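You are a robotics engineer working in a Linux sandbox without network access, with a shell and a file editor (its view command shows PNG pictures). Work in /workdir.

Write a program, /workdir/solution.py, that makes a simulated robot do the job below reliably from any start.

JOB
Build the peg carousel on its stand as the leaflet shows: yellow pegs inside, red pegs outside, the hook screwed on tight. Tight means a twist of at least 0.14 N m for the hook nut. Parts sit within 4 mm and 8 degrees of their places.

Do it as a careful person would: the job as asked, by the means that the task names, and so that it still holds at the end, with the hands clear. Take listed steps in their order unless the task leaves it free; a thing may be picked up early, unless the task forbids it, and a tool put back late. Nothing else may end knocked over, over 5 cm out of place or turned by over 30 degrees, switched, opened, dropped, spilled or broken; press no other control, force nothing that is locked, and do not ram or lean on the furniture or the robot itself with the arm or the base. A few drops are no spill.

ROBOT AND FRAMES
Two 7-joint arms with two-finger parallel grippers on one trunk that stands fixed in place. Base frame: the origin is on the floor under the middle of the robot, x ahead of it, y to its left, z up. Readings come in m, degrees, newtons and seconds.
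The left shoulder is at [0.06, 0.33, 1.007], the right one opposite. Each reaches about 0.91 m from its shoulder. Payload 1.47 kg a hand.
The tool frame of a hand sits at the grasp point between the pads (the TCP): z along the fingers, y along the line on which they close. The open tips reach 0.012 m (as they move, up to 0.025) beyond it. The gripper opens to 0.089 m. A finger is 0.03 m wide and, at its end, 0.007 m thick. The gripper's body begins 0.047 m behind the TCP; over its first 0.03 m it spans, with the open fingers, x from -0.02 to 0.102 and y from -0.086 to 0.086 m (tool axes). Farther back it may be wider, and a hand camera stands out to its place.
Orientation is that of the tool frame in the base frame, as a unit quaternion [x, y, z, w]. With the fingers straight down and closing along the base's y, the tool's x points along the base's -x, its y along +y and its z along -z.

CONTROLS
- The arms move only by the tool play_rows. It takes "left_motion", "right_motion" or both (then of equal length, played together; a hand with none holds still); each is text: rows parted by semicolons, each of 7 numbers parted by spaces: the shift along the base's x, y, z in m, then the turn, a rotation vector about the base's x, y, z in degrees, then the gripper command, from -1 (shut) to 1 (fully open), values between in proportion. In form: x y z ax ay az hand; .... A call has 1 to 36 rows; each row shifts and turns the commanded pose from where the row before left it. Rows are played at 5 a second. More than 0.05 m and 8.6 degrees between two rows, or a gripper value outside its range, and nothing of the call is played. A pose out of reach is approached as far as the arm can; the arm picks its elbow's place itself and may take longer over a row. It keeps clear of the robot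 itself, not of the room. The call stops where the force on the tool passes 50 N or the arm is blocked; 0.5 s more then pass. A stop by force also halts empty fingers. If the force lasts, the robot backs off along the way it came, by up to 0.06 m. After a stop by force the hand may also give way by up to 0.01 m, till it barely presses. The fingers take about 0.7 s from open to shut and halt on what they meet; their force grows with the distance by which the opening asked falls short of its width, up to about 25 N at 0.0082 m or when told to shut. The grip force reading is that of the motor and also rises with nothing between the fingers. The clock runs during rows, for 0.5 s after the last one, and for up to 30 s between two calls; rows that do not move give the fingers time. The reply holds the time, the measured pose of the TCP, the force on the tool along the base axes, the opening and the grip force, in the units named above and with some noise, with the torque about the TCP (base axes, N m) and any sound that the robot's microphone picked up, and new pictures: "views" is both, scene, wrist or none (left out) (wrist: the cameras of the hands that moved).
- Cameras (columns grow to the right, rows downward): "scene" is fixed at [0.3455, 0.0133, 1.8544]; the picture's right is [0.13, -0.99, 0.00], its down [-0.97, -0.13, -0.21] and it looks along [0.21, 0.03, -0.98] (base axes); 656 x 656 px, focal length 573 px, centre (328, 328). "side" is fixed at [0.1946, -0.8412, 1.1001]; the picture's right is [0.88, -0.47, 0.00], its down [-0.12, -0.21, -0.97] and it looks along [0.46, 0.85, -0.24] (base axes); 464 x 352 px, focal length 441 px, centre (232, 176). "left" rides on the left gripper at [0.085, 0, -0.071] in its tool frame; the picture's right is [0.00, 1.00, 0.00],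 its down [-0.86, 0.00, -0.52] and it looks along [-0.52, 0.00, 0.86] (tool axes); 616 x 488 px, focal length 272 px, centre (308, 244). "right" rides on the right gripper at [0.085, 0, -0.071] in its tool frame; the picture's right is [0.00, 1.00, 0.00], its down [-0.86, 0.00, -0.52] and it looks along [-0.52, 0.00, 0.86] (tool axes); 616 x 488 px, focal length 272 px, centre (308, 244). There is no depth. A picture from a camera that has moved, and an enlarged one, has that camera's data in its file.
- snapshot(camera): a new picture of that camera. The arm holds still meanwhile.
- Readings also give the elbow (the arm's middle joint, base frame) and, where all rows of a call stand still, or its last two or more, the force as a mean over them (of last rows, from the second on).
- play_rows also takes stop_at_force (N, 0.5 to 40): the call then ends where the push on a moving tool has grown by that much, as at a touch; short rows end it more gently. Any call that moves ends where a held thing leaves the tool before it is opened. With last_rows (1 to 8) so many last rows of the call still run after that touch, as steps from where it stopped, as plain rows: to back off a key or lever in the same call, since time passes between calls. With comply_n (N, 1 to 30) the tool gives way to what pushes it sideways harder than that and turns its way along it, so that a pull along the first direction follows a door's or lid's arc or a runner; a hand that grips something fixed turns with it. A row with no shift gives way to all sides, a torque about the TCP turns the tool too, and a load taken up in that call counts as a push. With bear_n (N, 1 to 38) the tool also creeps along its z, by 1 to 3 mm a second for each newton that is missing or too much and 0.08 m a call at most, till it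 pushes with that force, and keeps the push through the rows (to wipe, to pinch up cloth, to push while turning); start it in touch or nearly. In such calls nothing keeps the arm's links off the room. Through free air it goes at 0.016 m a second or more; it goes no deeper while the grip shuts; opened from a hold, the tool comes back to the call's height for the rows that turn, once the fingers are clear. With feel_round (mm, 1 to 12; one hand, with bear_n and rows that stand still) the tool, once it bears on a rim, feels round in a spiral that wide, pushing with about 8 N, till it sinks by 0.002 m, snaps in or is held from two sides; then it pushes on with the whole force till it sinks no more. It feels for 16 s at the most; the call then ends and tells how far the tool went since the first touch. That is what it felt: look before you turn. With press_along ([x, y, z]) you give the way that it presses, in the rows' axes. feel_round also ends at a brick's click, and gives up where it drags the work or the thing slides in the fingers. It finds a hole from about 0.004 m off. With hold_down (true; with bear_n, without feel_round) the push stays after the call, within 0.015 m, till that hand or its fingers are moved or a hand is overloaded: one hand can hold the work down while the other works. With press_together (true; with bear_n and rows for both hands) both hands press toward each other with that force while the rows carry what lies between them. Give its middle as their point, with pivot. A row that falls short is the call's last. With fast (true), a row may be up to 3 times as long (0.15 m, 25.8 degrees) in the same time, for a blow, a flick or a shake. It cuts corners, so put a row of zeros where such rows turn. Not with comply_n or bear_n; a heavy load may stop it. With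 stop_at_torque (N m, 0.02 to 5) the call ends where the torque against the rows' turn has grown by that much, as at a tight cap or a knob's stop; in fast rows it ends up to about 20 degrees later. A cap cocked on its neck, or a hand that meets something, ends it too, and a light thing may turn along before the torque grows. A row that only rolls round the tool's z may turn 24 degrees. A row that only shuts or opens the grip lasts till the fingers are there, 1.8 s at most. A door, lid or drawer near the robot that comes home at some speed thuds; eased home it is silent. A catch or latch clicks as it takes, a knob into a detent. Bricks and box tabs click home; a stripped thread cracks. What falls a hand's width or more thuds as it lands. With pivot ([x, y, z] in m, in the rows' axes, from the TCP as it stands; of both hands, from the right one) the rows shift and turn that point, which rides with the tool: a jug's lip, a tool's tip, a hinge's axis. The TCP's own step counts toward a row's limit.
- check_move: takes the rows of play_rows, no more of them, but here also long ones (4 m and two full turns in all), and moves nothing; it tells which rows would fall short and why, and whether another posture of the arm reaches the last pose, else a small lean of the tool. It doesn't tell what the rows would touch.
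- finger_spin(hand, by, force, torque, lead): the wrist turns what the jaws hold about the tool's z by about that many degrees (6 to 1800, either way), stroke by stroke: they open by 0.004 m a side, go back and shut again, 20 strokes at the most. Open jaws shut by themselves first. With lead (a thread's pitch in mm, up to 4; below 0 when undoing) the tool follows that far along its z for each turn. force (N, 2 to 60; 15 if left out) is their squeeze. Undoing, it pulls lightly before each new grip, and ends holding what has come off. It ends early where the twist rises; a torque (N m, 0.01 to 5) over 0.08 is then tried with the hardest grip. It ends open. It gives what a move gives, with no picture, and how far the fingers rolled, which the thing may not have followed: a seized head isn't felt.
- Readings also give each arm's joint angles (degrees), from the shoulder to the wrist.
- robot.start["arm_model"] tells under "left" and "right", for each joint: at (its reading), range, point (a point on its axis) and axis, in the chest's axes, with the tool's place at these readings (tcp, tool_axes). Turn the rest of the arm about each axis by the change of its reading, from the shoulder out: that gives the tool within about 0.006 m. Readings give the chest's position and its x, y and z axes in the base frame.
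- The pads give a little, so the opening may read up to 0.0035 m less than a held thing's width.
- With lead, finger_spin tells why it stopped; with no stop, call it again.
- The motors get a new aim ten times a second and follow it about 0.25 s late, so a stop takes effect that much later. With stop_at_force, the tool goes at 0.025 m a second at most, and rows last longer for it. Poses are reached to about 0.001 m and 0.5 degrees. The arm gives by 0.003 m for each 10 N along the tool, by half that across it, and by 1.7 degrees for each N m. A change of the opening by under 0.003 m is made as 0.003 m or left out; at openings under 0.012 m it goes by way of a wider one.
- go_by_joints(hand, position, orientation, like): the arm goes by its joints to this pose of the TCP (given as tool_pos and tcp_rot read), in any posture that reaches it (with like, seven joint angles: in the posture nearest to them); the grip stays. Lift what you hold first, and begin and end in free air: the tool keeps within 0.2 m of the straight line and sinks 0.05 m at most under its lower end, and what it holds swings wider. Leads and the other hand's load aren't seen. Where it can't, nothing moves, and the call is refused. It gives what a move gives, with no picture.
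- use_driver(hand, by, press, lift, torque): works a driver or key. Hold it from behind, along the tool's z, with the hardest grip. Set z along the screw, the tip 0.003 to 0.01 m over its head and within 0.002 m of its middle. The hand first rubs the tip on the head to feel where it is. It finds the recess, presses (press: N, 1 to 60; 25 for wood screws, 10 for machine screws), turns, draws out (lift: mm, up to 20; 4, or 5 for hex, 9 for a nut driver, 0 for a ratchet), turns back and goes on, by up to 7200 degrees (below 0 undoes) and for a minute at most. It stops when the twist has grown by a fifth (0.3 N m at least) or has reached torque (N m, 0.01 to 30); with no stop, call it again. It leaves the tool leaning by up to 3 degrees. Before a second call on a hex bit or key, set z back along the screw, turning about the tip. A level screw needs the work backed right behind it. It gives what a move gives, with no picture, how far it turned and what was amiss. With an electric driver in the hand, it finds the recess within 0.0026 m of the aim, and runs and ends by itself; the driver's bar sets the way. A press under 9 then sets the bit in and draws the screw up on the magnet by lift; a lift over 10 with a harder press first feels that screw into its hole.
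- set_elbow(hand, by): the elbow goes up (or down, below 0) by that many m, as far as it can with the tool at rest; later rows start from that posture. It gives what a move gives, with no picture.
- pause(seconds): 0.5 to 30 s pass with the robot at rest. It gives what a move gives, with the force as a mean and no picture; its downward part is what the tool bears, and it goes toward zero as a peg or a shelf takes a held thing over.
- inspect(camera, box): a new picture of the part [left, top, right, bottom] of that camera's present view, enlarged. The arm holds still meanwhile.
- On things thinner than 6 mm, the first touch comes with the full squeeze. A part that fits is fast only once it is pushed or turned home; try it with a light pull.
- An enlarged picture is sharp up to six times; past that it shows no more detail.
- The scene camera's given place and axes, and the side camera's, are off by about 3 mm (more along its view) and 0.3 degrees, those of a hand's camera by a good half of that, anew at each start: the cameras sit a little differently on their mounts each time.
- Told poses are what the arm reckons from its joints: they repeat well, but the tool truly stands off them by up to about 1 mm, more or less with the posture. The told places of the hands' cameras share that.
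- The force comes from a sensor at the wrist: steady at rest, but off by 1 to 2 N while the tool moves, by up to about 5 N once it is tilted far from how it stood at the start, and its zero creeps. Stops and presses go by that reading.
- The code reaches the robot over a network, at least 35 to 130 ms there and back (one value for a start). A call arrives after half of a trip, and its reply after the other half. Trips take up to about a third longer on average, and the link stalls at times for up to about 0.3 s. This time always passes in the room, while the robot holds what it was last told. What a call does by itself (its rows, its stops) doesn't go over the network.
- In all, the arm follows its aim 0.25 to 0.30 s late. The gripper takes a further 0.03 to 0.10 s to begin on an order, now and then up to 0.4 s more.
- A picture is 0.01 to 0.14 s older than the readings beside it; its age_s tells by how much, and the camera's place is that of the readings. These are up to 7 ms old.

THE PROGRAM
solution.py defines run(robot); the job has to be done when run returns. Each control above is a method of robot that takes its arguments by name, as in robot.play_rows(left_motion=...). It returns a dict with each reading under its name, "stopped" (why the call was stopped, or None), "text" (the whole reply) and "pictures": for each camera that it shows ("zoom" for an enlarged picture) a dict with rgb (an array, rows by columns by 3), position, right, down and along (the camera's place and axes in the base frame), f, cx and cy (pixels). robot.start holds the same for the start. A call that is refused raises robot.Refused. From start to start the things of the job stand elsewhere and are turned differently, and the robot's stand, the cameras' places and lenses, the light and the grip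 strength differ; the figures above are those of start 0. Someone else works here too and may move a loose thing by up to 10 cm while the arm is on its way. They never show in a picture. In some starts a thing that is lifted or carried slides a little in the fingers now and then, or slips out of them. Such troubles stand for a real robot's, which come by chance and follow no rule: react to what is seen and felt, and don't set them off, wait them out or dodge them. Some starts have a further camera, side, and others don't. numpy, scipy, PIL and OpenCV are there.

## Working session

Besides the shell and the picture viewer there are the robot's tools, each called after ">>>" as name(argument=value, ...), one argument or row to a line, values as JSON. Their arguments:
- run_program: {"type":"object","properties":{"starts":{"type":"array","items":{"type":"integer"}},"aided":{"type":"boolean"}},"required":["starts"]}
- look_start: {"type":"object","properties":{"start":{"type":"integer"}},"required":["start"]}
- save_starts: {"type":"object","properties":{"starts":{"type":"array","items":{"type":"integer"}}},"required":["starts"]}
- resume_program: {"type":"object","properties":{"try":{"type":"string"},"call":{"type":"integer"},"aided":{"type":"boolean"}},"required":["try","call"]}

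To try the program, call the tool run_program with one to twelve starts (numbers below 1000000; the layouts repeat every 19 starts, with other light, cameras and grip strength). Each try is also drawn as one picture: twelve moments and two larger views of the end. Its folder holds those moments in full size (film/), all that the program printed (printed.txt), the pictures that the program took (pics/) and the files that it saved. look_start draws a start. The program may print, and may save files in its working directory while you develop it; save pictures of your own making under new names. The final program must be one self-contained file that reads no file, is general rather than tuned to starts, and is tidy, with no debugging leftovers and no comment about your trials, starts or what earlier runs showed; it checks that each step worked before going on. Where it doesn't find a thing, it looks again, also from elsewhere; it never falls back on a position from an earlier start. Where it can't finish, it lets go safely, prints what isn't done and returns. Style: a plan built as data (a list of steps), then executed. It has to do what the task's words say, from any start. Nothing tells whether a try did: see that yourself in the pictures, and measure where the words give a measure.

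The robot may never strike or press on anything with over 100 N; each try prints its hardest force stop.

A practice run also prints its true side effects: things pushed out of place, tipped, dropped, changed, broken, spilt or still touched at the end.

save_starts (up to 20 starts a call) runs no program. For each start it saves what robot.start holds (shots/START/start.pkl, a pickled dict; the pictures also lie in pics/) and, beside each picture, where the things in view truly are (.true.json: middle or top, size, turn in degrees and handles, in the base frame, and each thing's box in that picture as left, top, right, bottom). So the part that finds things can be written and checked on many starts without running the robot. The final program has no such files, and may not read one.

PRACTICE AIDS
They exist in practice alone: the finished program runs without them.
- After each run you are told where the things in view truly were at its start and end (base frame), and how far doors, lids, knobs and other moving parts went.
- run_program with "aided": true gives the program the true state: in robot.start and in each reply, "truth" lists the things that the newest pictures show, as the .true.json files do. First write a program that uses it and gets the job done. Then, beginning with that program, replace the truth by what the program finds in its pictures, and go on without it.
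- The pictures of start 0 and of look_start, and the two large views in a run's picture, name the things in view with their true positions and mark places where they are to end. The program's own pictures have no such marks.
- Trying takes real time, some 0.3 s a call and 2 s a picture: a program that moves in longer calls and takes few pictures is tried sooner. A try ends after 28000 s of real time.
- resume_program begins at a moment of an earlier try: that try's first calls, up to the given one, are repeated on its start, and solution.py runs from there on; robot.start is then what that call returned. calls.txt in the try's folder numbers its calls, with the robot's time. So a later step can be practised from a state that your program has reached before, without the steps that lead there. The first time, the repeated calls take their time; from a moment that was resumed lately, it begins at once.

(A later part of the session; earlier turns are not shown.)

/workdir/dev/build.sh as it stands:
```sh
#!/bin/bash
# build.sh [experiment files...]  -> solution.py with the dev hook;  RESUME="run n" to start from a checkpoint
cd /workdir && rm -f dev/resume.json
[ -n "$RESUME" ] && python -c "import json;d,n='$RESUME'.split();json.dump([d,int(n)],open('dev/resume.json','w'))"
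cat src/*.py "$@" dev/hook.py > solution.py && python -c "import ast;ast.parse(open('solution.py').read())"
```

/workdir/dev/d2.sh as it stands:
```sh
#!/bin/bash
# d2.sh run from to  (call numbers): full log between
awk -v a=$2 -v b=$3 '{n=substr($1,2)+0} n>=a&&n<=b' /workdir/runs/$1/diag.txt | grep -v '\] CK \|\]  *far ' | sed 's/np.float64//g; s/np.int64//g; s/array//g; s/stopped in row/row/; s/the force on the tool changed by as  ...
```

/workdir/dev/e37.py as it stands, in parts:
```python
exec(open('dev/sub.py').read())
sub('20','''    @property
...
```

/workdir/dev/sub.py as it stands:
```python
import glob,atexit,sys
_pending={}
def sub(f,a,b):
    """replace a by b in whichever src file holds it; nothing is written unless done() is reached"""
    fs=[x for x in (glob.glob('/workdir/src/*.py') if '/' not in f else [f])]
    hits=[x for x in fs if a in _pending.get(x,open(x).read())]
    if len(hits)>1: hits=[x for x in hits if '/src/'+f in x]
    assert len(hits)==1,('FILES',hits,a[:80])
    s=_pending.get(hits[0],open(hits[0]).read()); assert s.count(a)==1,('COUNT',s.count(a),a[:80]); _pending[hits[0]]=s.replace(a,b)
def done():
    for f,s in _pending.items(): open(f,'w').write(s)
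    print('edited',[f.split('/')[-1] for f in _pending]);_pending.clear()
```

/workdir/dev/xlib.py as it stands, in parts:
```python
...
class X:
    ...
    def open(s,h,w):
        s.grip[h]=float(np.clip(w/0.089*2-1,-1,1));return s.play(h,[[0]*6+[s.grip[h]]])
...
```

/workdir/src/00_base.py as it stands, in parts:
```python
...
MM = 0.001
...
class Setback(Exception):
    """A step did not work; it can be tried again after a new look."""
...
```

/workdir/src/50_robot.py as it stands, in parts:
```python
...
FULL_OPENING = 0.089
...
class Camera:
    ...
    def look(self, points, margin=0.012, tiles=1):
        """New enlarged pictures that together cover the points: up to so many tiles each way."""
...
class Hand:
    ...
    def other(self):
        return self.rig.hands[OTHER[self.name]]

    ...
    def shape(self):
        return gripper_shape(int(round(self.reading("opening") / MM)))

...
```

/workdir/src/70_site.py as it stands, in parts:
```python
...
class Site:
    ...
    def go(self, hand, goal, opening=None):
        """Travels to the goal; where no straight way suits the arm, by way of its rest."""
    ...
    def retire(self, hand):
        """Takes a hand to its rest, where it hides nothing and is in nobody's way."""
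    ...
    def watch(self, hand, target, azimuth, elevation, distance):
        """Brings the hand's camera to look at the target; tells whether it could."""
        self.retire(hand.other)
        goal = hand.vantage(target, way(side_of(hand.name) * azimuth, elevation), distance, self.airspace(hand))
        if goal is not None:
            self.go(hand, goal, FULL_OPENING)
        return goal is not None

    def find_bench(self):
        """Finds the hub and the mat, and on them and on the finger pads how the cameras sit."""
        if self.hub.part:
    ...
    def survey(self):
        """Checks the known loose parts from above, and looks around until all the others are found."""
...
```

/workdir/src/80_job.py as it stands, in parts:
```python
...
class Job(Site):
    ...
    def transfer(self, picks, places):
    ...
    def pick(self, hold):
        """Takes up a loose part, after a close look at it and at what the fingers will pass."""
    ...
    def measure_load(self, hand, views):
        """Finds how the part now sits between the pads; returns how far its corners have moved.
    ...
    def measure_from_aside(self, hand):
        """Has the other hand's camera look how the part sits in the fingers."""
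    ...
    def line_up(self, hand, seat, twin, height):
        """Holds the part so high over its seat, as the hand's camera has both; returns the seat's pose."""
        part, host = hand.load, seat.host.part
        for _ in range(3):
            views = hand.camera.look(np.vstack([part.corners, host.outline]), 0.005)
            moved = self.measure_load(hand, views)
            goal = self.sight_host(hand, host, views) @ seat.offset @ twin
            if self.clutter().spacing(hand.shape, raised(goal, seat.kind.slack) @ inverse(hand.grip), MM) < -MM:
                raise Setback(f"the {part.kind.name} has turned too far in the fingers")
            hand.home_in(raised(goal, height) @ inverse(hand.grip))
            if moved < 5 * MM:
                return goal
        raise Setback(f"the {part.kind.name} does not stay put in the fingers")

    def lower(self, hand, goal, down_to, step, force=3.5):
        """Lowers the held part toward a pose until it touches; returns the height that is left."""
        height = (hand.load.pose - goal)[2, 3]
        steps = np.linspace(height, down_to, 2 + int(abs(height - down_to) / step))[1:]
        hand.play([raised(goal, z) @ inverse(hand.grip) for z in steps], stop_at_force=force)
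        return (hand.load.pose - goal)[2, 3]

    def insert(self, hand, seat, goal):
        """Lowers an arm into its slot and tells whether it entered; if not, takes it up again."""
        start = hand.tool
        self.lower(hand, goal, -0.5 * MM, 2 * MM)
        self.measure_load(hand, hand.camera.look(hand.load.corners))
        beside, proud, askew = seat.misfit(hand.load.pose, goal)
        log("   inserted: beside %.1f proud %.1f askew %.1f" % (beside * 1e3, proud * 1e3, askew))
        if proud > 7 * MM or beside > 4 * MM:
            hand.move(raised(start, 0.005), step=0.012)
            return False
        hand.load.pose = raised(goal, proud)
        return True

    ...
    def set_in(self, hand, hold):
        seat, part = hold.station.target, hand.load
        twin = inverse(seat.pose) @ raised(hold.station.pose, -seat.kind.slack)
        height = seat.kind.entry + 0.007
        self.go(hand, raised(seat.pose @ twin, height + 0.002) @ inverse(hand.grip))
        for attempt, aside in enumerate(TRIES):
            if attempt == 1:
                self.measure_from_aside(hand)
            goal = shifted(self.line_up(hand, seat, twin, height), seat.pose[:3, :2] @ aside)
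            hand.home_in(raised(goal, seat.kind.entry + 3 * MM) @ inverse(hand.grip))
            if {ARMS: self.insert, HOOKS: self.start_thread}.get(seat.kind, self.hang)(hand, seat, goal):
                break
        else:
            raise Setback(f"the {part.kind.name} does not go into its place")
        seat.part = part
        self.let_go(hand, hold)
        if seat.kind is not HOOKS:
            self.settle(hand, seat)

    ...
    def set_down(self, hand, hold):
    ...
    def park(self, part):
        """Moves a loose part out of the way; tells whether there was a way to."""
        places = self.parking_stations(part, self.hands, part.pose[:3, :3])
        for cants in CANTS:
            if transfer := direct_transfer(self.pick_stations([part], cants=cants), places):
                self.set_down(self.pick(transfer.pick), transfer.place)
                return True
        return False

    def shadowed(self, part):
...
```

View /workdir/dev/m1.png

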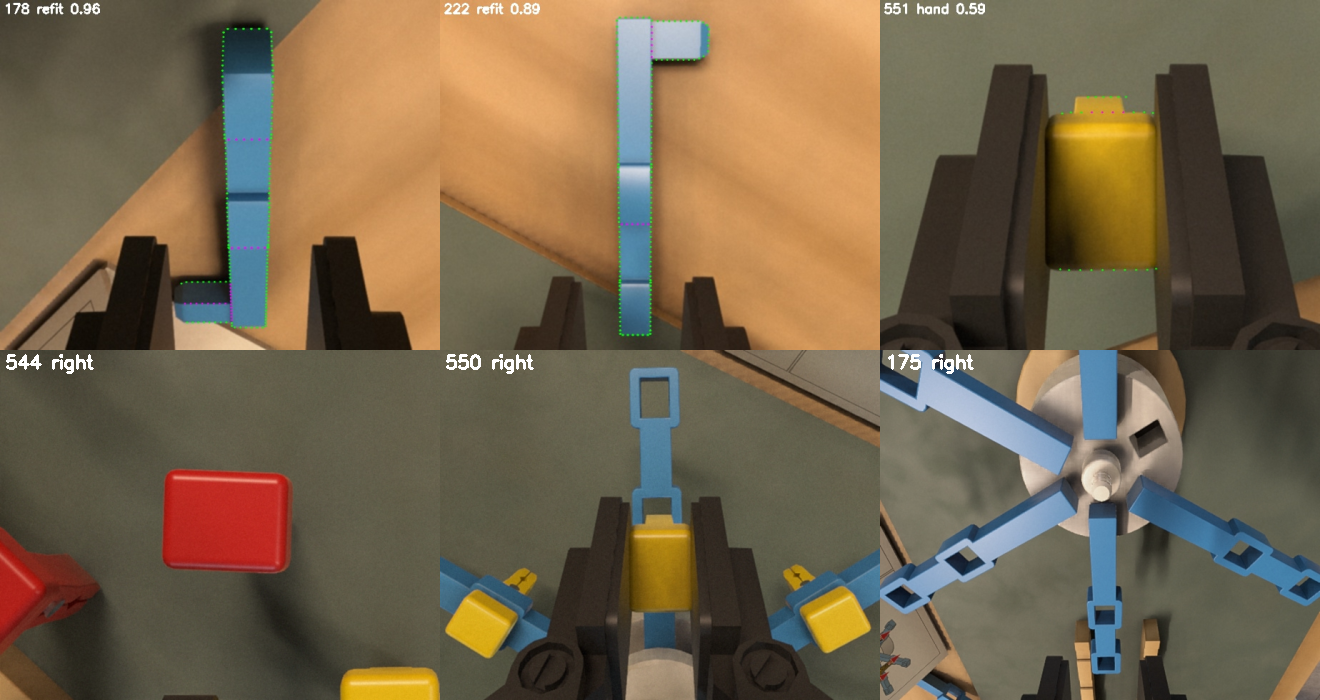

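```bash
cd /workdir && cp -r src bak/src_037 && cat > dev/e38.py <<'E'
exec(open('dev/sub.py').read())
sub('70','''        if goal is not None:
            self.go(hand, goal, FULL_OPENING)
        return goal is not None
''','''        if goal is not None:
            with suppress(Setback):
                self.go(hand, goal, FULL_OPENING)
                return True
        return False
''')
sub('80','''        if goal is not None:
            self.go(other, goal, FULL_OPENING)
            with suppress(Setback):
                self.measure_load(hand, other.camera.look(part.corners, 0.02))
            self.retire(other)
''','''        if goal is None:
            raise Setback(f"the {part.kind.name} cannot be looked at from aside")
        try:
            self.go(other, goal, FULL_OPENING)
            return self.measure_load(hand, other.camera.look(part.corners, 0.02))
        finally:
            self.retire(other)
''')
sub('80','''            moved = self.measure_load(hand, views)
            goal''','''            try:
                moved = self.measure_load(hand, views)
            except Setback:
                moved = self.measure_from_aside(hand)
            goal''')
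sub('80','''            if attempt == 1:
                self.measure_from_aside(hand)
''','''            if attempt == 1:
                with suppress(Setback):
                    self.measure_from_aside(hand)
''')
sub('80','''        self.lower(hand, goal, -0.5 * MM, 2 * MM)
''','''        if 4 * MM < self.lower(hand, goal, -0.5 * MM, 2 * MM) < seat.kind.entry - 2.5 * MM:
            self.lower(hand, goal, -0.5 * MM, 2 * MM, force=7)
''')
sub('80','''                self.set_down(self.pick(transfer.pick), transfer.place)
                return True''','''                self.set_down(self.pick(transfer.pick), transfer.place)
                if part not in self.loose:
                    self.survey()
                return True''')
done()
E
python dev/e38.py && dev/build.sh && echo built
```

```text
edited ['70_site.py', '80_job.py']
built
```

>>> run_program(
  starts=[28,32,27,29,30,31,34,37],
  aided=true,
)

```text
start 28: the program ran to its end; ended at 1228 s after 662 calls; force stops 0; side effects: none; picture: runs/038_start28/film.png
truly, at the start (base frame, m): carousel arm middle [0.597, 0.335, 0.77], turned 135.0 degrees; hanging peg middle [0.741, -0.277, 0.779], turned 14.0 degrees; hanging peg middle [0.733, -0.229, 0.779], turned -30.0 degrees; carousel arm middle [0.731, 0.346, 0.754], turned -1.0 degrees; hanging peg middle [0.666, -0.126, 0.779], turned -102.0 degrees; hanging peg middle [0.678, -0.44, 0.779], turned -94.0 degrees; carousel arm middle [0.499, 0.282, 0.756], turned 120.0 degrees; hanging peg middle [0.488, -0.36, 0.779], turned 47.0 degrees; hanging peg middle [0.614, -0.132, 0.779], turned 42.0 degrees; carousel arm middle [0.625, 0.258, 0.768], turned 0.0 degrees; hanging peg middle [0.479, -0.247, 0.779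], turned 134.0 degrees; hanging peg middle [0.449, -0.301, 0.779], turned 31.0 degrees; carousel arm middle [0.625, 0.214, 0.768], turned 0.0 degrees; hanging peg middle [0.702, -0.17, 0.779], turned 35.0 degrees; hanging peg middle [0.681, -0.36, 0.779], turned 76.0 degrees; carousel arm middle [0.557, 0.142, 0.756], turned 133.0 degrees
truly, at the end (base frame, m): carousel arm middle [0.564, -0.043, 0.815], turned -153.0 degrees; hanging peg middle [0.633, 0.067, 0.811], turned 89.0 degrees; hanging peg middle [0.52, -0.065, 0.811], turned 28.0 degrees; carousel arm middle [0.626, -0.084, 0.815], turned -94.0 degrees; hanging peg middle [0.626, -0.086, 0.811], turned 85.0 degrees; hanging peg middle [0.622, -0.132, 0.811], turned 83.0 degrees; carousel arm middle [0.697, 0.024, 0.815], turned 27.0 degrees; hanging peg middle [0.566, 0.032, 0.811], turned 147.0 degrees; hanging peg middle [0.528, 0.058, 0.811], turned 147.0 degrees; carousel arm middle [0.633, 0.065, 0.815], turned 88.0 degrees; hanging peg middle [0.698, 0.025, 0.811], turned -152.0 degrees; hanging peg middle [0.734, -0.075, 0.811], turned 147.0 degrees; carousel arm middle [0.693, -0.049, 0.815], turned -32.0 degrees; hanging peg middle [0.562, -0.044, 0.811], turned 26.0 degrees; hanging peg middle [0.739, 0.046, 0.811], turned 29.0 degrees; carousel arm middle [0.568, 0.031, 0.815], turned 147.0 degrees
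The carousel is built.
real 2343 s, cpu 146 s, calls 663

start 32: the program ran to its end; ended at 1289 s after 704 calls; force stops 0; side effects: none; picture: runs/038_start32/film.png
truly, at the start (base frame, m): carousel arm middle [0.722, 0.384, 0.752], turned 31.0 degrees; hanging peg middle [0.507, -0.449, 0.779], turned 58.0 degrees; hanging peg middle [0.547, -0.441, 0.779], turned -164.0 degrees; carousel arm middle [0.675, 0.296, 0.768], turned 0.0 degrees; hanging peg middle [0.755, -0.066, 0.779], turned -84.0 degrees; hanging peg middle [0.762, -0.415, 0.779], turned 93.0 degrees; carousel arm middle [0.675, 0.252, 0.768], turned 0.0 degrees; hanging peg middle [0.741, -0.352, 0.779], turned -157.0 degrees; hanging peg middle [0.544, -0.029, 0.779], turned -38.0 degrees; carousel arm middle [0.79, 0.218, 0.756], turned 76.0 degrees; hanging peg middle [0.608, -0.495, 0.779], turned -139.0 degrees; hanging peg middle [0.52, -0.28, 0.779], turned -53.0 degrees; carousel arm middle [0.639, 0.151, 0.771], turned -140.0 degrees; hanging peg middle [0.714, -0.265, 0.779], turned -59.0 degrees; hanging peg middle [0.665, -0.433, 0.779], turned -119.0 degrees; carousel arm middle [0.618, 0.067, 0.756], turned 152.0 degrees
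truly, at the end (base frame, m): carousel arm middle [0.742, -0.101, 0.815], turned -34.0 degrees; hanging peg middle [0.743, -0.102, 0.811], turned 145.0 degrees; hanging peg middle [0.571, -0.115, 0.811], turned -156.0 degrees; carousel arm middle [0.685, 0.014, 0.815], turned 87.0 degrees; hanging peg middle [0.612, -0.094, 0.811], turned -151.0 degrees; hanging peg middle [0.782, -0.128, 0.811], turned 144.0 degrees; carousel arm middle [0.618, -0.019, 0.815], turned 147.0 degrees; hanging peg middle [0.617, -0.018, 0.811], turned 141.0 degrees; hanging peg middle [0.674, -0.182, 0.811], turned -89.0 degrees; carousel arm middle [0.614, -0.094, 0.815], turned -153.0 degrees; hanging peg middle [0.685, 0.016, 0.811], turned 87.0 degrees; hanging peg middle [0.688, 0.062, 0.811], turned -98.0 degrees; carousel arm middle [0.676, -0.134, 0.815], turned -93.0 degrees; hanging peg middle [0.748, -0.026, 0.811], turned 27.0 degrees; hanging peg middle [0.79, -0.005, 0.811], turned 27.0 degrees; carousel arm middle [0.747, -0.026, 0.815], turned 27.0 degrees
Setback: the fingers have no room at the arm.
The carousel is built.
real 2404 s, cpu 145 s, calls 705

start 27: the program ran to its end; ended at 1298 s after 707 calls; force stops 0; side effects: none; picture: runs/038_start27/film.png
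truly, at the start (base frame, m): carousel arm middle [0.574, 0.352, 0.778], turned -28.0 degrees; hanging peg middle [0.467, -0.304, 0.779], turned -83.0 degrees; hanging peg middle [0.668, -0.33, 0.779], turned 95.0 degrees; carousel arm middle [0.722, 0.325, 0.756], turned 162.0 degrees; hanging peg middle [0.473, -0.175, 0.779], turned 167.0 degrees; hanging peg middle [0.712, -0.243, 0.779], turned -99.0 degrees; carousel arm middle [0.496, 0.329, 0.756], turned -90.0 degrees; hanging peg middle [0.676, -0.417, 0.779], turned 165.0 degrees; hanging peg middle [0.611, -0.184, 0.779], turned -33.0 degrees; carousel arm middle [0.625, 0.258, 0.768], turned 0.0 degrees; hanging peg middle [0.465, -0.228, 0.779], turned 30.0 degrees; hanging peg middle [0.503, -0.422, 0.779], turned 28.0 degrees; carousel arm middle [0.506, 0.22, 0.756], turned -173.0 degrees; hanging peg middle [0.709, -0.053, 0.779], turned 50.0 degrees; hanging peg middle [0.71, -0.306, 0.779], turned 37.0 degrees; carousel arm middle [0.605, 0.127, 0.756], turned -114.0 degrees
truly, at the end (base frame, m): carousel arm middle [0.634, 0.064, 0.815], turned 88.0 degrees; hanging peg middle [0.566, 0.031, 0.811], turned -30.0 degrees; hanging peg middle [0.636, 0.112, 0.811], turned -91.0 degrees; carousel arm middle [0.697, 0.024, 0.815], turned 27.0 degrees; hanging peg middle [0.626, -0.086, 0.811], turned 87.0 degrees; hanging peg middle [0.52, -0.064, 0.811], turned 29.0 degrees; carousel arm middle [0.567, 0.03, 0.815], turned 148.0 degrees; hanging peg middle [0.562, -0.044, 0.811], turned -154.0 degrees; hanging peg middle [0.739, 0.046, 0.811], turned 23.0 degrees; carousel arm middle [0.563, -0.043, 0.815], turned -154.0 degrees; hanging peg middle [0.634, 0.066, 0.811], turned -91.0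 degrees; hanging peg middle [0.733, -0.075, 0.811], turned 148.0 degrees; carousel arm middle [0.626, -0.084, 0.815], turned -93.0 degrees; hanging peg middle [0.698, 0.025, 0.811], turned 28.0 degrees; hanging peg middle [0.623, -0.132, 0.811], turned 89.0 degrees; carousel arm middle [0.693, -0.05, 0.815], turned -32.0 degrees
Setback: the red peg slipped out of the fingers.
The carousel is built.
real 2370 s, cpu 153 s, calls 708

start 29: the program ran to its end; ended at 1378 s after 740 calls; force stops 0; side effects: none; picture: runs/038_start29/film.png
truly, at the start (base frame, m): carousel arm middle [0.608, 0.424, 0.752], turned 110.0 degrees; hanging peg middle [0.564, -0.354, 0.779], turned 88.0 degrees; hanging peg middle [0.57, -0.455, 0.77], turned -91.0 degrees; carousel arm middle [0.633, 0.295, 0.78], turned 172.0 degrees; hanging peg middle [0.659, 0.123, 0.779], turned 166.0 degrees; hanging peg middle [0.479, -0.295, 0.779], turned -79.0 degrees; carousel arm middle [0.5, 0.231, 0.756], turned 40.0 degrees; hanging peg middle [0.682, -0.43, 0.779], turned -162.0 degrees; hanging peg middle [0.517, 0.003, 0.779], turned 126.0 degrees; carousel arm middle [0.625, 0.258, 0.768], turned 0.0 degrees; hanging peg middle [0.454, -0.362, 0.779], turned 3.0 degrees; hanging peg middle [0.536, -0.403, 0.779], turned -140.0 degrees; carousel arm middle [0.625, 0.214, 0.768], turned 0.0 degrees; hanging peg middle [0.493, -0.161, 0.779], turned -3.0 degrees; hanging peg middle [0.729, -0.282, 0.779], turned -148.0 degrees; carousel arm middle [0.555, 0.108, 0.756], turned 97.0 degrees
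truly, at the end (base frame, m): carousel arm middle [0.629, -0.084, 0.815], turned -90.0 degrees; hanging peg middle [0.696, 0.027, 0.811], turned -148.0 degrees; hanging peg middle [0.629, -0.132, 0.811], turned -91.0 degrees; carousel arm middle [0.694, -0.048, 0.815], turned -31.0 degrees; hanging peg middle [0.63, -0.086, 0.811], turned -89.0 degrees; hanging peg middle [0.736, 0.05, 0.811], turned 29.0 degrees; carousel arm middle [0.695, 0.026, 0.815], turned 30.0 degrees; hanging peg middle [0.63, 0.066, 0.811], turned -91.0 degrees; hanging peg middle [0.522, -0.068, 0.811], turned 28.0 degrees; carousel arm middle [0.565, -0.046, 0.815], turned -152.0 degrees; hanging peg middle [0.696, -0.049, 0.811], turned 151.0 degrees; hanging peg middle [0.736, -0.072, 0.811], turned -31.0 degrees; carousel arm middle [0.63, 0.064, 0.815], turned 90.0 degrees; hanging peg middle [0.563, -0.046, 0.811], turned 29.0 degrees; hanging peg middle [0.629, 0.113, 0.811], turned -89.0 degrees; carousel arm middle [0.565, 0.027, 0.815], turned 150.0 degrees
Setback: the arm cannot be made out in the fingers.
The carousel is built.
real 2571 s, cpu 150 s, calls 741

start 30: the program ran to its end; ended at 1270 s after 678 calls; force stops 0; side effects: none; picture: runs/038_start30/film.png
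truly, at the start (base frame, m): carousel arm middle [0.575, 0.44, 0.768], turned 0.0 degrees; hanging peg middle [0.419, -0.18, 0.779], turned 6.0 degrees; hanging peg middle [0.525, -0.354, 0.779], turned -43.0 degrees; carousel arm middle [0.475, 0.419, 0.756], turned -103.0 degrees; hanging peg middle [0.419, 0.138, 0.779], turned -9.0 degrees; hanging peg middle [0.464, -0.345, 0.779], turned 7.0 degrees; carousel arm middle [0.676, 0.314, 0.756], turned 84.0 degrees; hanging peg middle [0.673, -0.3, 0.779], turned 47.0 degrees; hanging peg middle [0.691, -0.125, 0.779], turned 156.0 degrees; carousel arm middle [0.575, 0.308, 0.768], turned 0.0 degrees; hanging peg middle [0.388, -0.24, 0.77], turned -78.0 degrees; hanging peg middle [0.593, -0.339, 0.779], turned 14.0 degrees; carousel arm middle [0.575, 0.264, 0.768], turned 0.0 degrees; hanging peg middle [0.558, -0.028, 0.779], turned -70.0 degrees; hanging peg middle [0.501, -0.259, 0.779], turned -180.0 degrees; carousel arm middle [0.585, 0.179, 0.756], turned -59.0 degrees
truly, at the end (base frame, m): carousel arm middle [0.642, -0.001, 0.815], turned -33.0 degrees; hanging peg middle [0.583, 0.117, 0.811], turned -91.0 degrees; hanging peg middle [0.682, -0.027, 0.811], turned 144.0 degrees; carousel arm middle [0.576, -0.034, 0.815], turned -93.0 degrees; hanging peg middle [0.644, -0.002, 0.811], turned -34.0 degrees; hanging peg middle [0.574, -0.083, 0.811], turned -92.0 degrees; carousel arm middle [0.646, 0.074, 0.815], turned 27.0 degrees; hanging peg middle [0.576, -0.036, 0.811], turned -94.0 degrees; hanging peg middle [0.471, -0.016, 0.811], turned -152.0 degrees; carousel arm middle [0.583, 0.115, 0.815], turned 88.0 degrees; hanging peg middle [0.648, 0.074, 0.811], turned -155.0 degrees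; hanging peg middle [0.475, 0.104, 0.811], turned 149.0 degrees; carousel arm middle [0.514, 0.006, 0.815], turned -152.0 degrees; hanging peg middle [0.515, 0.08, 0.811], turned -28.0 degrees; hanging peg middle [0.585, 0.162, 0.811], turned 87.0 degrees; carousel arm middle [0.516, 0.079, 0.815], turned 149.0 degrees
The carousel is built.
real 2393 s, cpu 152 s, calls 679

start 31: the program ran to its end; ended at 1312 s after 707 calls; force stops 0; side effects: none; picture: runs/038_start31/film.png
truly, at the start (base frame, m): carousel arm middle [0.629, 0.482, 0.752], turned 75.0 degrees; hanging peg middle [0.617, -0.343, 0.779], turned 97.0 degrees; hanging peg middle [0.47, -0.376, 0.779], turned 145.0 degrees; carousel arm middle [0.575, 0.396, 0.768], turned 0.0 degrees; hanging peg middle [0.413, 0.01, 0.779], turned -27.0 degrees; hanging peg middle [0.528, -0.381, 0.779], turned -96.0 degrees; carousel arm middle [0.575, 0.352, 0.768], turned 0.0 degrees; hanging peg middle [0.663, -0.267, 0.779], turned -30.0 degrees; hanging peg middle [0.563, -0.07, 0.779], turned 144.0 degrees; carousel arm middle [0.665, 0.282, 0.756], turned -91.0 degrees; hanging peg middle [0.42, -0.338, 0.779], turned 71.0 degrees; hanging peg middle [0.492, -0.332, 0.779], turned -164.0 degrees; carousel arm middle [0.453, 0.369, 0.756], turned 58.0 degrees; hanging peg middle [0.553, -0.035, 0.779], turned -17.0 degrees; hanging peg middle [0.438, -0.193, 0.779], turned 94.0 degrees; carousel arm middle [0.517, 0.179, 0.756], turned 151.0 degrees
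truly, at the end (base frame, m): carousel arm middle [0.584, 0.114, 0.814], turned 88.0 degrees; hanging peg middle [0.648, 0.075, 0.811], turned -148.0 degrees; hanging peg middle [0.478, 0.107, 0.81], turned -36.0 degrees; carousel arm middle [0.513, 0.007, 0.814], turned -154.0 degrees; hanging peg middle [0.516, 0.082, 0.811], turned 146.0 degrees; hanging peg middle [0.688, 0.097, 0.81], turned -153.0 degrees; carousel arm middle [0.643, -0.001, 0.814], turned -33.0 degrees; hanging peg middle [0.512, 0.006, 0.811], turned 26.0 degrees; hanging peg middle [0.572, -0.082, 0.811], turned 85.0 degrees; carousel arm middle [0.646, 0.074, 0.814], turned 28.0 degrees; hanging peg middle [0.584, 0.116, 0.811], turned -93.0 degrees; hanging peg middle [0.682, -0.027, 0.81], turned -36.0 degrees; carousel arm middle [0.575, -0.034, 0.814], turned -94.0 degrees; hanging peg middle [0.644, -0.002, 0.811], turned -34.0 degrees; hanging peg middle [0.586, 0.162, 0.811], turned -92.0 degrees; carousel arm middle [0.518, 0.081, 0.814], turned 147.0 degrees
Setback: the fingers have no room at the yellow peg.
The carousel is built.
real 2415 s, cpu 161 s, calls 708

start 34: the program ran to its end; ended at 1297 s after 677 calls; force stops 0; side effects: none; picture: runs/038_start34/film.png
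truly, at the start (base frame, m): carousel arm middle [0.62, 0.377, 0.752], turned 25.0 degrees; hanging peg middle [0.441, -0.384, 0.779], turned 0.0 degrees; hanging peg middle [0.409, -0.419, 0.779], turned 23.0 degrees; carousel arm middle [0.449, 0.226, 0.756], turned -135.0 degrees; hanging peg middle [0.458, -0.066, 0.779], turned 61.0 degrees; hanging peg middle [0.619, -0.343, 0.779], turned -95.0 degrees; carousel arm middle [0.669, 0.244, 0.756], turned -151.0 degrees; hanging peg middle [0.598, -0.464, 0.779], turned 105.0 degrees; hanging peg middle [0.677, -0.243, 0.779], turned 12.0 degrees; carousel arm middle [0.475, 0.363, 0.752], turned 105.0 degrees; hanging peg middle [0.417, -0.31, 0.779], turned -137.0 degrees; hanging peg middle [0.505, -0.436, 0.779], turned -31.0 degrees; carousel arm middle [0.575, 0.164, 0.768], turned 0.0 degrees; hanging peg middle [0.646, -0.077, 0.779], turned 179.0 degrees; hanging peg middle [0.632, -0.303, 0.779], turned -24.0 degrees; carousel arm middle [0.504, 0.046, 0.756], turned -112.0 degrees
truly, at the end (base frame, m): carousel arm middle [0.514, -0.094, 0.815], turned -152.0 degrees; hanging peg middle [0.515, -0.021, 0.811], turned 150.0 degrees; hanging peg middle [0.575, -0.182, 0.811], turned -93.0 degrees; carousel arm middle [0.517, -0.022, 0.815], turned 150.0 degrees; hanging peg middle [0.513, -0.095, 0.811], turned -151.0 degrees; hanging peg middle [0.69, -0.006, 0.811], turned -156.0 degrees; carousel arm middle [0.647, -0.027, 0.815], turned 26.0 degrees; hanging peg middle [0.584, 0.016, 0.811], turned -90.0 degrees; hanging peg middle [0.472, -0.117, 0.811], turned 26.0 degrees; carousel arm middle [0.643, -0.1, 0.815], turned -33.0 degrees; hanging peg middle [0.644, -0.101, 0.811], turned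 147.0 degrees; hanging peg middle [0.683, -0.126, 0.811], turned -34.0 degrees; carousel arm middle [0.583, 0.015, 0.815], turned 88.0 degrees; hanging peg middle [0.649, -0.026, 0.811], turned -150.0 degrees; hanging peg middle [0.585, 0.062, 0.811], turned -96.0 degrees; carousel arm middle [0.577, -0.134, 0.815], turned -93.0 degrees
Setback: the red peg slipped out of the fingers.
The carousel is built.
real 2463 s, cpu 148 s, calls 678

start 37: the program ran to its end; ended at 634 s after 279 calls; force stops 0; side effects: none; picture: runs/038_start37/film.png
truly, at the start (base frame, m): carousel arm middle [0.563, 0.375, 0.771], turned 178.0 degrees; hanging peg middle [0.428, -0.35, 0.779], turned -104.0 degrees; hanging peg middle [0.632, -0.41, 0.779], turned -41.0 degrees; carousel arm middle [0.451, 0.359, 0.756], turned -116.0 degrees; hanging peg middle [0.418, -0.168, 0.779], turned -157.0 degrees; hanging peg middle [0.638, -0.232, 0.779], turned -157.0 degrees; carousel arm middle [0.575, 0.302, 0.768], turned 0.0 degrees; hanging peg middle [0.679, -0.378, 0.779], turned 161.0 degrees; hanging peg middle [0.455, 0.015, 0.779], turned 154.0 degrees; carousel arm middle [0.575, 0.258, 0.768], turned 0.0 degrees; hanging peg middle [0.541, -0.429, 0.779], turned -106.0 degrees; hanging peg middle [0.435, -0.298, 0.779], turned 22.0 degrees; carousel arm middle [0.575, 0.214, 0.768], turned 0.0 degrees; hanging peg middle [0.676, -0.086, 0.779], turned 99.0 degrees; hanging peg middle [0.495, -0.221, 0.779], turned 178.0 degrees; carousel arm middle [0.575, 0.17, 0.768], turned 0.0 degrees
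truly, at the end (base frame, m): carousel arm middle [0.516, 0.027, 0.814], turned 150.0 degrees; hanging peg middle [0.428, -0.35, 0.779], turned -104.0 degrees; hanging peg middle [0.632, -0.41, 0.779], turned -41.0 degrees; carousel arm middle [0.645, 0.028, 0.814], turned 30.0 degrees; hanging peg middle [0.418, -0.168, 0.779], turned -157.0 degrees; hanging peg middle [0.638, -0.232, 0.779], turned -157.0 degrees; carousel arm middle [0.516, -0.048, 0.814], turned -150.0 degrees; hanging peg middle [0.679, -0.378, 0.779], turned 161.0 degrees; hanging peg middle [0.455, 0.015, 0.779], turned 154.0 degrees; carousel arm middle [0.58, 0.064, 0.814], turned 90.0 degrees; hanging peg middle [0.541, -0.429, 0.779], turned -106.0 degrees; hanging peg middle [0.435, -0.298, 0.779], turned 22.0 degrees; carousel arm middle [0.581, -0.085, 0.814], turned -90.0 degrees; hanging peg middle [0.459, 0.15, 0.779], turned -37.0 degrees; hanging peg middle [0.495, -0.221, 0.779], turned 178.0 degrees; carousel arm middle [0.645, -0.047, 0.813], turned -30.0 degrees
Setback: the hook is not where it was.
Setback: no hook is within reach.
Setback: no hook is within reach.
Setback: no hook is within reach.
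Setback: no hook is within reach.
Setback: no hook is within reach.
Setback: no hook is within reach.
Setback: no hook is within reach.
Not done: start the hook on the stud; screw the hook tight; see that the carousel sits level; press the yellow pegs into the inner holes; press the red pegs into the outer holes; see that the carousel still sits level; look the carousel over with the hands clear.
real 1179 s, cpu 361 s, calls 280
```

```bash
cd /workdir; grep "survey \|park \|SETBACK\|plan ('hook\|refit hook\|look around" runs/038_start37/diag.txt | sed 's/np.float64//g; s/array//g' | cut -c1-230 | head -30; ls runs/038_start37/film; ls runs/038_start37/fits | tail -8
```

```text
[30 36]    look around [0.56  0.26  0.749]
[45 51]    look around [ 0.559 -0.28   0.749]
[61 71] survey arm[89, 90, 92, 93, 94, 95] yellow peg[87, 89, 90, 94, 95, 97] red peg[92, 94, 94, 97, 98, 99] hook[98]
[61 71] park yellow peg [ 0.675 -0.086  0.799]
[176 309] plan ('hook', ([0.66 , 0.12 , 0.777]), ([-145.,  -85., -179.]), 'l [21, 0, 6] ax2 f1 p180 op13 lean5 c0.4', '->', 0, 'r [0, 0, 57] ax1 f-1 p0 op14 lean0 c0.0', [(3.0)]) 3.2s
[178 316]    refit hook 0.01 160 [0. 0. 0. 0. 0. 0.]
[178 316] SETBACK in recognise : the hook is not where it was
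[191 336]    look around [0.628 0.097 0.749]
[206 351] survey arm[] yellow peg[89, 90, 94, 95, 96, 97] red peg[92, 94, 94, 97, 98, 99] hook[102]
[206 351] park hook [0.681 0.069 0.775]
[206 351] park hook [0.681 0.069 0.775]
[206 351] park hook [0.681 0.069 0.775]
[206 351] SETBACK in free : no hook is within reach
[220 402] survey arm[] yellow peg[89, 90, 94, 95, 96, 97] red peg[92, 94, 94, 97, 98, 99] hook[102]
[220 402] park hook [0.681 0.069 0.775]
[220 402] park hook [0.681 0.069 0.775]
[220 402] park hook [0.681 0.069 0.775]
[220 402] SETBACK in free : no hook is within reach
[232 448] survey arm[] yellow peg[89, 90, 94, 95, 96, 97] red peg[92, 94, 94, 97, 98, 99] hook[102]
[232 448] park hook [0.681 0.069 0.775]
[232 448] park hook [0.681 0.069 0.775]
[232 448] park hook [0.681 0.069 0.775]
[232 448] SETBACK in free : no hook is within reach
[244 495] survey arm[] yellow peg[89, 90, 94, 95, 96, 97] red peg[92, 94, 94, 97, 98, 99] hook[102]
[244 495] park hook [0.681 0.069 0.775]
[244 495] park hook [0.681 0.069 0.775]
[244 495] park hook [0.681 0.069 0.775]
[244 495] SETBACK in free : no hook is within reach
[256 541] survey arm[] yellow peg[89, 90, 94, 95, 96, 97] red peg[92, 94, 94, 97, 98, 99] hook[102]
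[256 541] park hook [0.681 0.069 0.775]
00_0s.png
01_26s.png
02_51s.png
03_111s.png
04_150s.png
05_168s.png
06_210s.png
07_245s.png
08_280s.png
09_346s.png
10_486s.png
11_634s.png
0177_refit_34.jpg
0180_star_35.jpg
0209_star_36.jpg
0221_star_37.jpg
0233_star_38.jpg
0245_star_39.jpg
0257_star_40.jpg
0269_star_41.jpg
```

View /workdir/runs/038_start37/film.png

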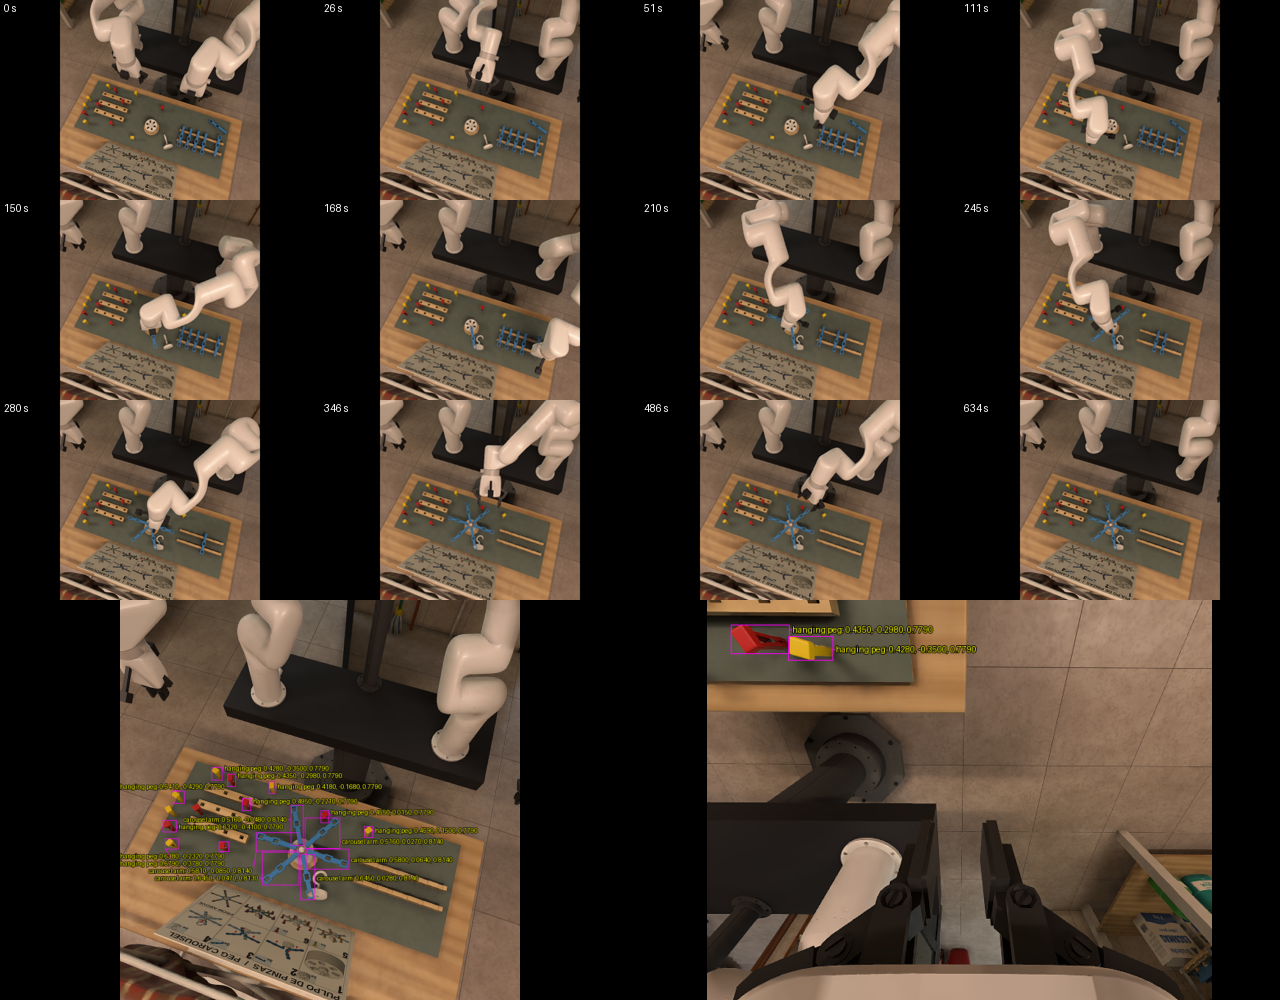

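```bash
cd /workdir && python - <<'E'
import cv2,numpy as np
ims=[cv2.resize(cv2.imread('runs/038_start37/film/'+f)[330:560,280:510],(440,440),interpolation=cv2.INTER_CUBIC) for f in ('03_111s.png','04_150s.png','05_168s.png')]
cv2.imwrite('dev/m1.png',np.hstack(ims))
E
dev/d2.sh 038_start37 61 96 190; for s in 32 29 31 27 34; do grep -B4 SETBACK runs/038_start$s/diag.txt | grep -v "CK\| far " | sed 's/np.float64//g; s/array//g; s/  */ /g' | cut -c1-200 | tail -4; echo; done
```

```text
61 survey arm[89, 90, 92, 93, 94, 95] yellow peg[87, 89, 90, 94, 95, 97] red peg[92, 94, 94, 97, 98, 99] hook[98]
61 park yellow peg [ 0.675 -0.086 0.799]
63 refit yellow peg 0.96 118 [-0.4 1. -0.5 0.3 0.2 -0.1]
66 seized 16.1 [-0.1 0.2 1.4] 27.7
69 in hand 0.84 [ 0.4 -0.7 1.1 0. -2.4 -0.3]
71 lowered, left -0.2 [-1. -0.7 3.2] [-0.08 0.02 0.01]
74 refit yellow peg 0.96 118 [ 0.5 0.2 -0.1 0.2 -0.1 -0.4]
74 plan ('arm', ([0.473, 0.404, 0.77 ]), ([-116., 11., -0.]), 'l [12, 0, 6] ax1 f1 p0 op14 lean11 c0.7', '->', 30, 'l [12, 0, 6] ax1 f1 p0 op12 lean0 c0.7', []) 2.5s
78 refit arm 0.94 285 [ 0.8 0. -0.1 0. 0. 0. ]
81 seized 11.9 [-0.1 0.1 0.1] 27.3
84 in hand 0.78 [ 1. -0.4 1. -0. -0.5 0.5]
84 host [0.97] 170 [-0.3 -0.6 -0.5 -0. 0. -0. ]
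85 lined up 0.97 [-0.3 -0.6 -0.5 -0. 0. -0. ] left [-0.3 -0.5 26.9 0.1 -0.2 -0.3]
87 lowered, left 0.4 [0.2 0.1 1.6] [-0.04 -0.02 0. ]
88 in hand 0.88 [-0.4 -0.2 0.7 -0.2 -0.2 -0.2]
88 inserted: beside 1.0 proud -0.4 askew 0.5
91 host [0.97] 166 [-0.5 -1. -0.4 0. 0. -0.9]
91 check arm [0.88, 0.78, 0.37, 0.26] 264 beside 0.7 proud 0.7 askew 1.8
92 TRUE None
92 plan ('arm', ([0.615, 0.373, 0.775]), ([178., 0., -0.]), 'l [12, 0, 6] ax1 f1 p0 op12 lean0 c1.2', '->', 149, 'l [12, 0, 6] ax1 f1 p0 op14 lean0 c1.4', []) 2.4s
94 refit arm 0.95 285 [ 0. 0.4 -0.1 0.1 -0.1 0. ]
[147 230] TRUE None
[147 230] plan ('arm', ([0.623, 0.253, 0.771]), ([-0., 0., -0.]), 'l [12, 0, 6] ax1 f1 p0 op8 lean0 c4.4', '->', 149, 'l [12, 0, 6] ax1 f1 p0 op14 lean0 c1.9', []) 1.2s
[151 244] refit arm 0.89 287 [-0.7 0.4 -0.1 0.5 -0.1 0.2]

[109 180] lowered, left 0.8 [-0.5 0.3 2.8] [-0.01 -0.01 -0.02]
--
[497 956] lowered, left 34.3 [ 0.1 -0.4 -0.3] [0.01 0.05 0.02]
[500 958] TRUE False ('tilt 0.0 z 0.0 n6', 'gap', [-0.5, 55.5, -0.5, -0.5, -0.5])

[463 853] TRUE ('tilt 0.0 z 0.0 n6', 'gap', [-0.5, -0.5, -0.5, -0.5])
[463 853] plan ('yellow peg', ([ 0.553, -0.035, 0.8 ]), ([164., -0., 1.]), 'l [0, 0, 6] ax1 f1 p0 op7 lean1 c2.6', '->', -34, 'l [0, 0, 6] ax1 f1 p0 op14 lean0 c0.5', []) 0.9s
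[466 862] refit yellow peg 0.79 28 [-1.9 1. -0.2 -0.1 -0. -0.3]

[638 1169] refit red peg 0.96 116 [-0.4 -0.2 0.6 0. 0.4 0.8]
[641 1174] seized 16.0 [0.5 0.3 0.5] 24.1
[643 1178] stop: stopped in row 7 (right hand): the held thing left the tool; the commanded pose is now the measured one
[643 1178] sound: ['heard: thud']

[603 1159] plan ('red peg', ([ 0.408, -0.42 , 0.798]), ([-157., -0., -0.]), 'r [0, 0, 6] ax1 f1 p345 op14 lean15 c0.3', '->', -90, 'r [0, 0, 6] ax1 f1 p345 op14 lean15 c0.3', []) 0.5s
[606 1167] refit red peg 0.96 112 [-0.8 -1. 0.1 -0.1 -0.4 -0. ]
[609 1172] seized 16.1 [-0.5 0.1 0. ] 27.4
[610 1174] stop: stopped in row 7 (right hand): the held thing left the tool; the commanded pose is now the measured one
```

View /workdir/dev/m1.png

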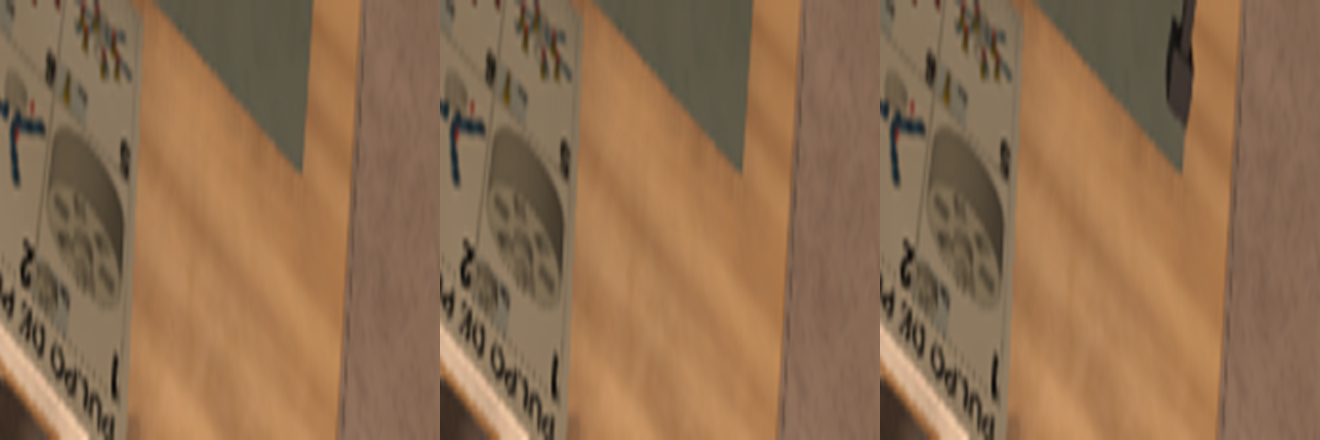

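```bash
cd /workdir && python - <<'E'
import cv2,numpy as np
ims=[]
for f in ('03_111s.png','04_150s.png','05_168s.png'):
    im=cv2.imread('runs/038_start37/film/'+f);h,w=im.shape[:2];x,y=int(w*.52),int(h*.68);r=int(h*.14)
    ims.append(cv2.resize(im[y-r:y+r,x-r:x+r],(400,400),interpolation=cv2.INTER_CUBIC))
cv2.imwrite('dev/m1.png',np.hstack(ims))
E
dev/d2.sh 038_start29 100 112 190;dev/d2.sh 038_start29 488 512 190; grep "^\[8[0-9] " runs/038_start37/diag.txt | cut -c1-40 | head -8
```

```text
100 refit arm 0.82 285 [ 1. 0.2 -0.1 0.1 -0.3 -0.1]
103 seized 12.0 [-0.1 -0.4 0.5] 27.9
106 in hand 0.74 [ 0.6 -0.3 -0.3 0.2 -0.1 -0. ]
106 host [0.96] 168 [ 0.8 -0.7 -0.1 -0. 0. 0.1]
107 lined up 0.96 [ 0.8 -0.6 -0.1 -0. 0. 0.1] left [-0.4 0.2 27.2 -0.1 -0.2 -0.2]
109 lowered, left 0.8 [-0.5 0.3 2.8] [-0.01 -0.01 -0.02]
110 SETBACK in measure_load : the arm cannot be made out in the fingers
110 put away
489 in hand 0.52 [-8.5 1. 5.1 -0.3 5.6 -0.5]
489 host [0.85] 198 [ 0.7 0.4 0.1 0.5 -0.1 -0.3]
491 in hand 0.47 [-1. 0.2 0.5 0.2 0.3 -0. ]
491 host [0.92] 133 [ 0.9 0.4 -0.1 0.5 -0. -0.1]
492 lined up 0.92 [-0.9 0.2 -0.1 -0.5 0. -0.4] left [ 0.2 -0.2 57.5 0.1 -0.2 -0. ]
495 lowered, left 42.1 [-0.2 -0.7 0.2] [0.01 0.02 0.02]
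496 unlike [ 8.1 16.9 22.9 27.5 30.5] 3334
497 stop: row 7 (left hand): force
497 lowered, left 34.3 [ 0.1 -0.4 -0.3] [0.01 0.05 0.02]
500 TRUE False ('tilt 0.0 z 0.0 n6', 'gap', [-0.5, 55.5, -0.5, -0.5, -0.5])
502 SETBACK in measure_load : the yellow peg cannot be made out in the fingers
504 in hand 0.43 [ 0.5 -0.2 0.3 0.3 -0.2 0.3]
504 host [0.71, 0.68, 0.0, 0.0] 84 [-0.2 0.7 -0.2 0.3 -0.3 0.1]
505 lined up 0.00 [ 0.2 -0.7 0.1 -0.3 0.3 0.1] left [ 0.2 -0. 56.6 -0.3 -0.2 -0.2]
511 lowered, left 41.7 [-0.1 -0.7 0. ] [0.01 0.08 0.01]
512 unlike [ 6.7 15.1 21.1 25.8 29. ] 3346
[81 141]    seized 11.9 [-0.1  0.1  0.1]
[84 150]    far 90 53
[84 150]    in hand 0.78 [ 1.  -0.4  1. 
[84 150]    host [0.97] 170 [-0.3 -0.6 -
[85 151]    lined up 0.97 [-0.3 -0.6 -0.
[87 156]    lowered, left 0.4 [0.2 0.1 1
[88 156]    far 115 35
[88 156]    in hand 0.88 [-0.4 -0.2  0.7
```

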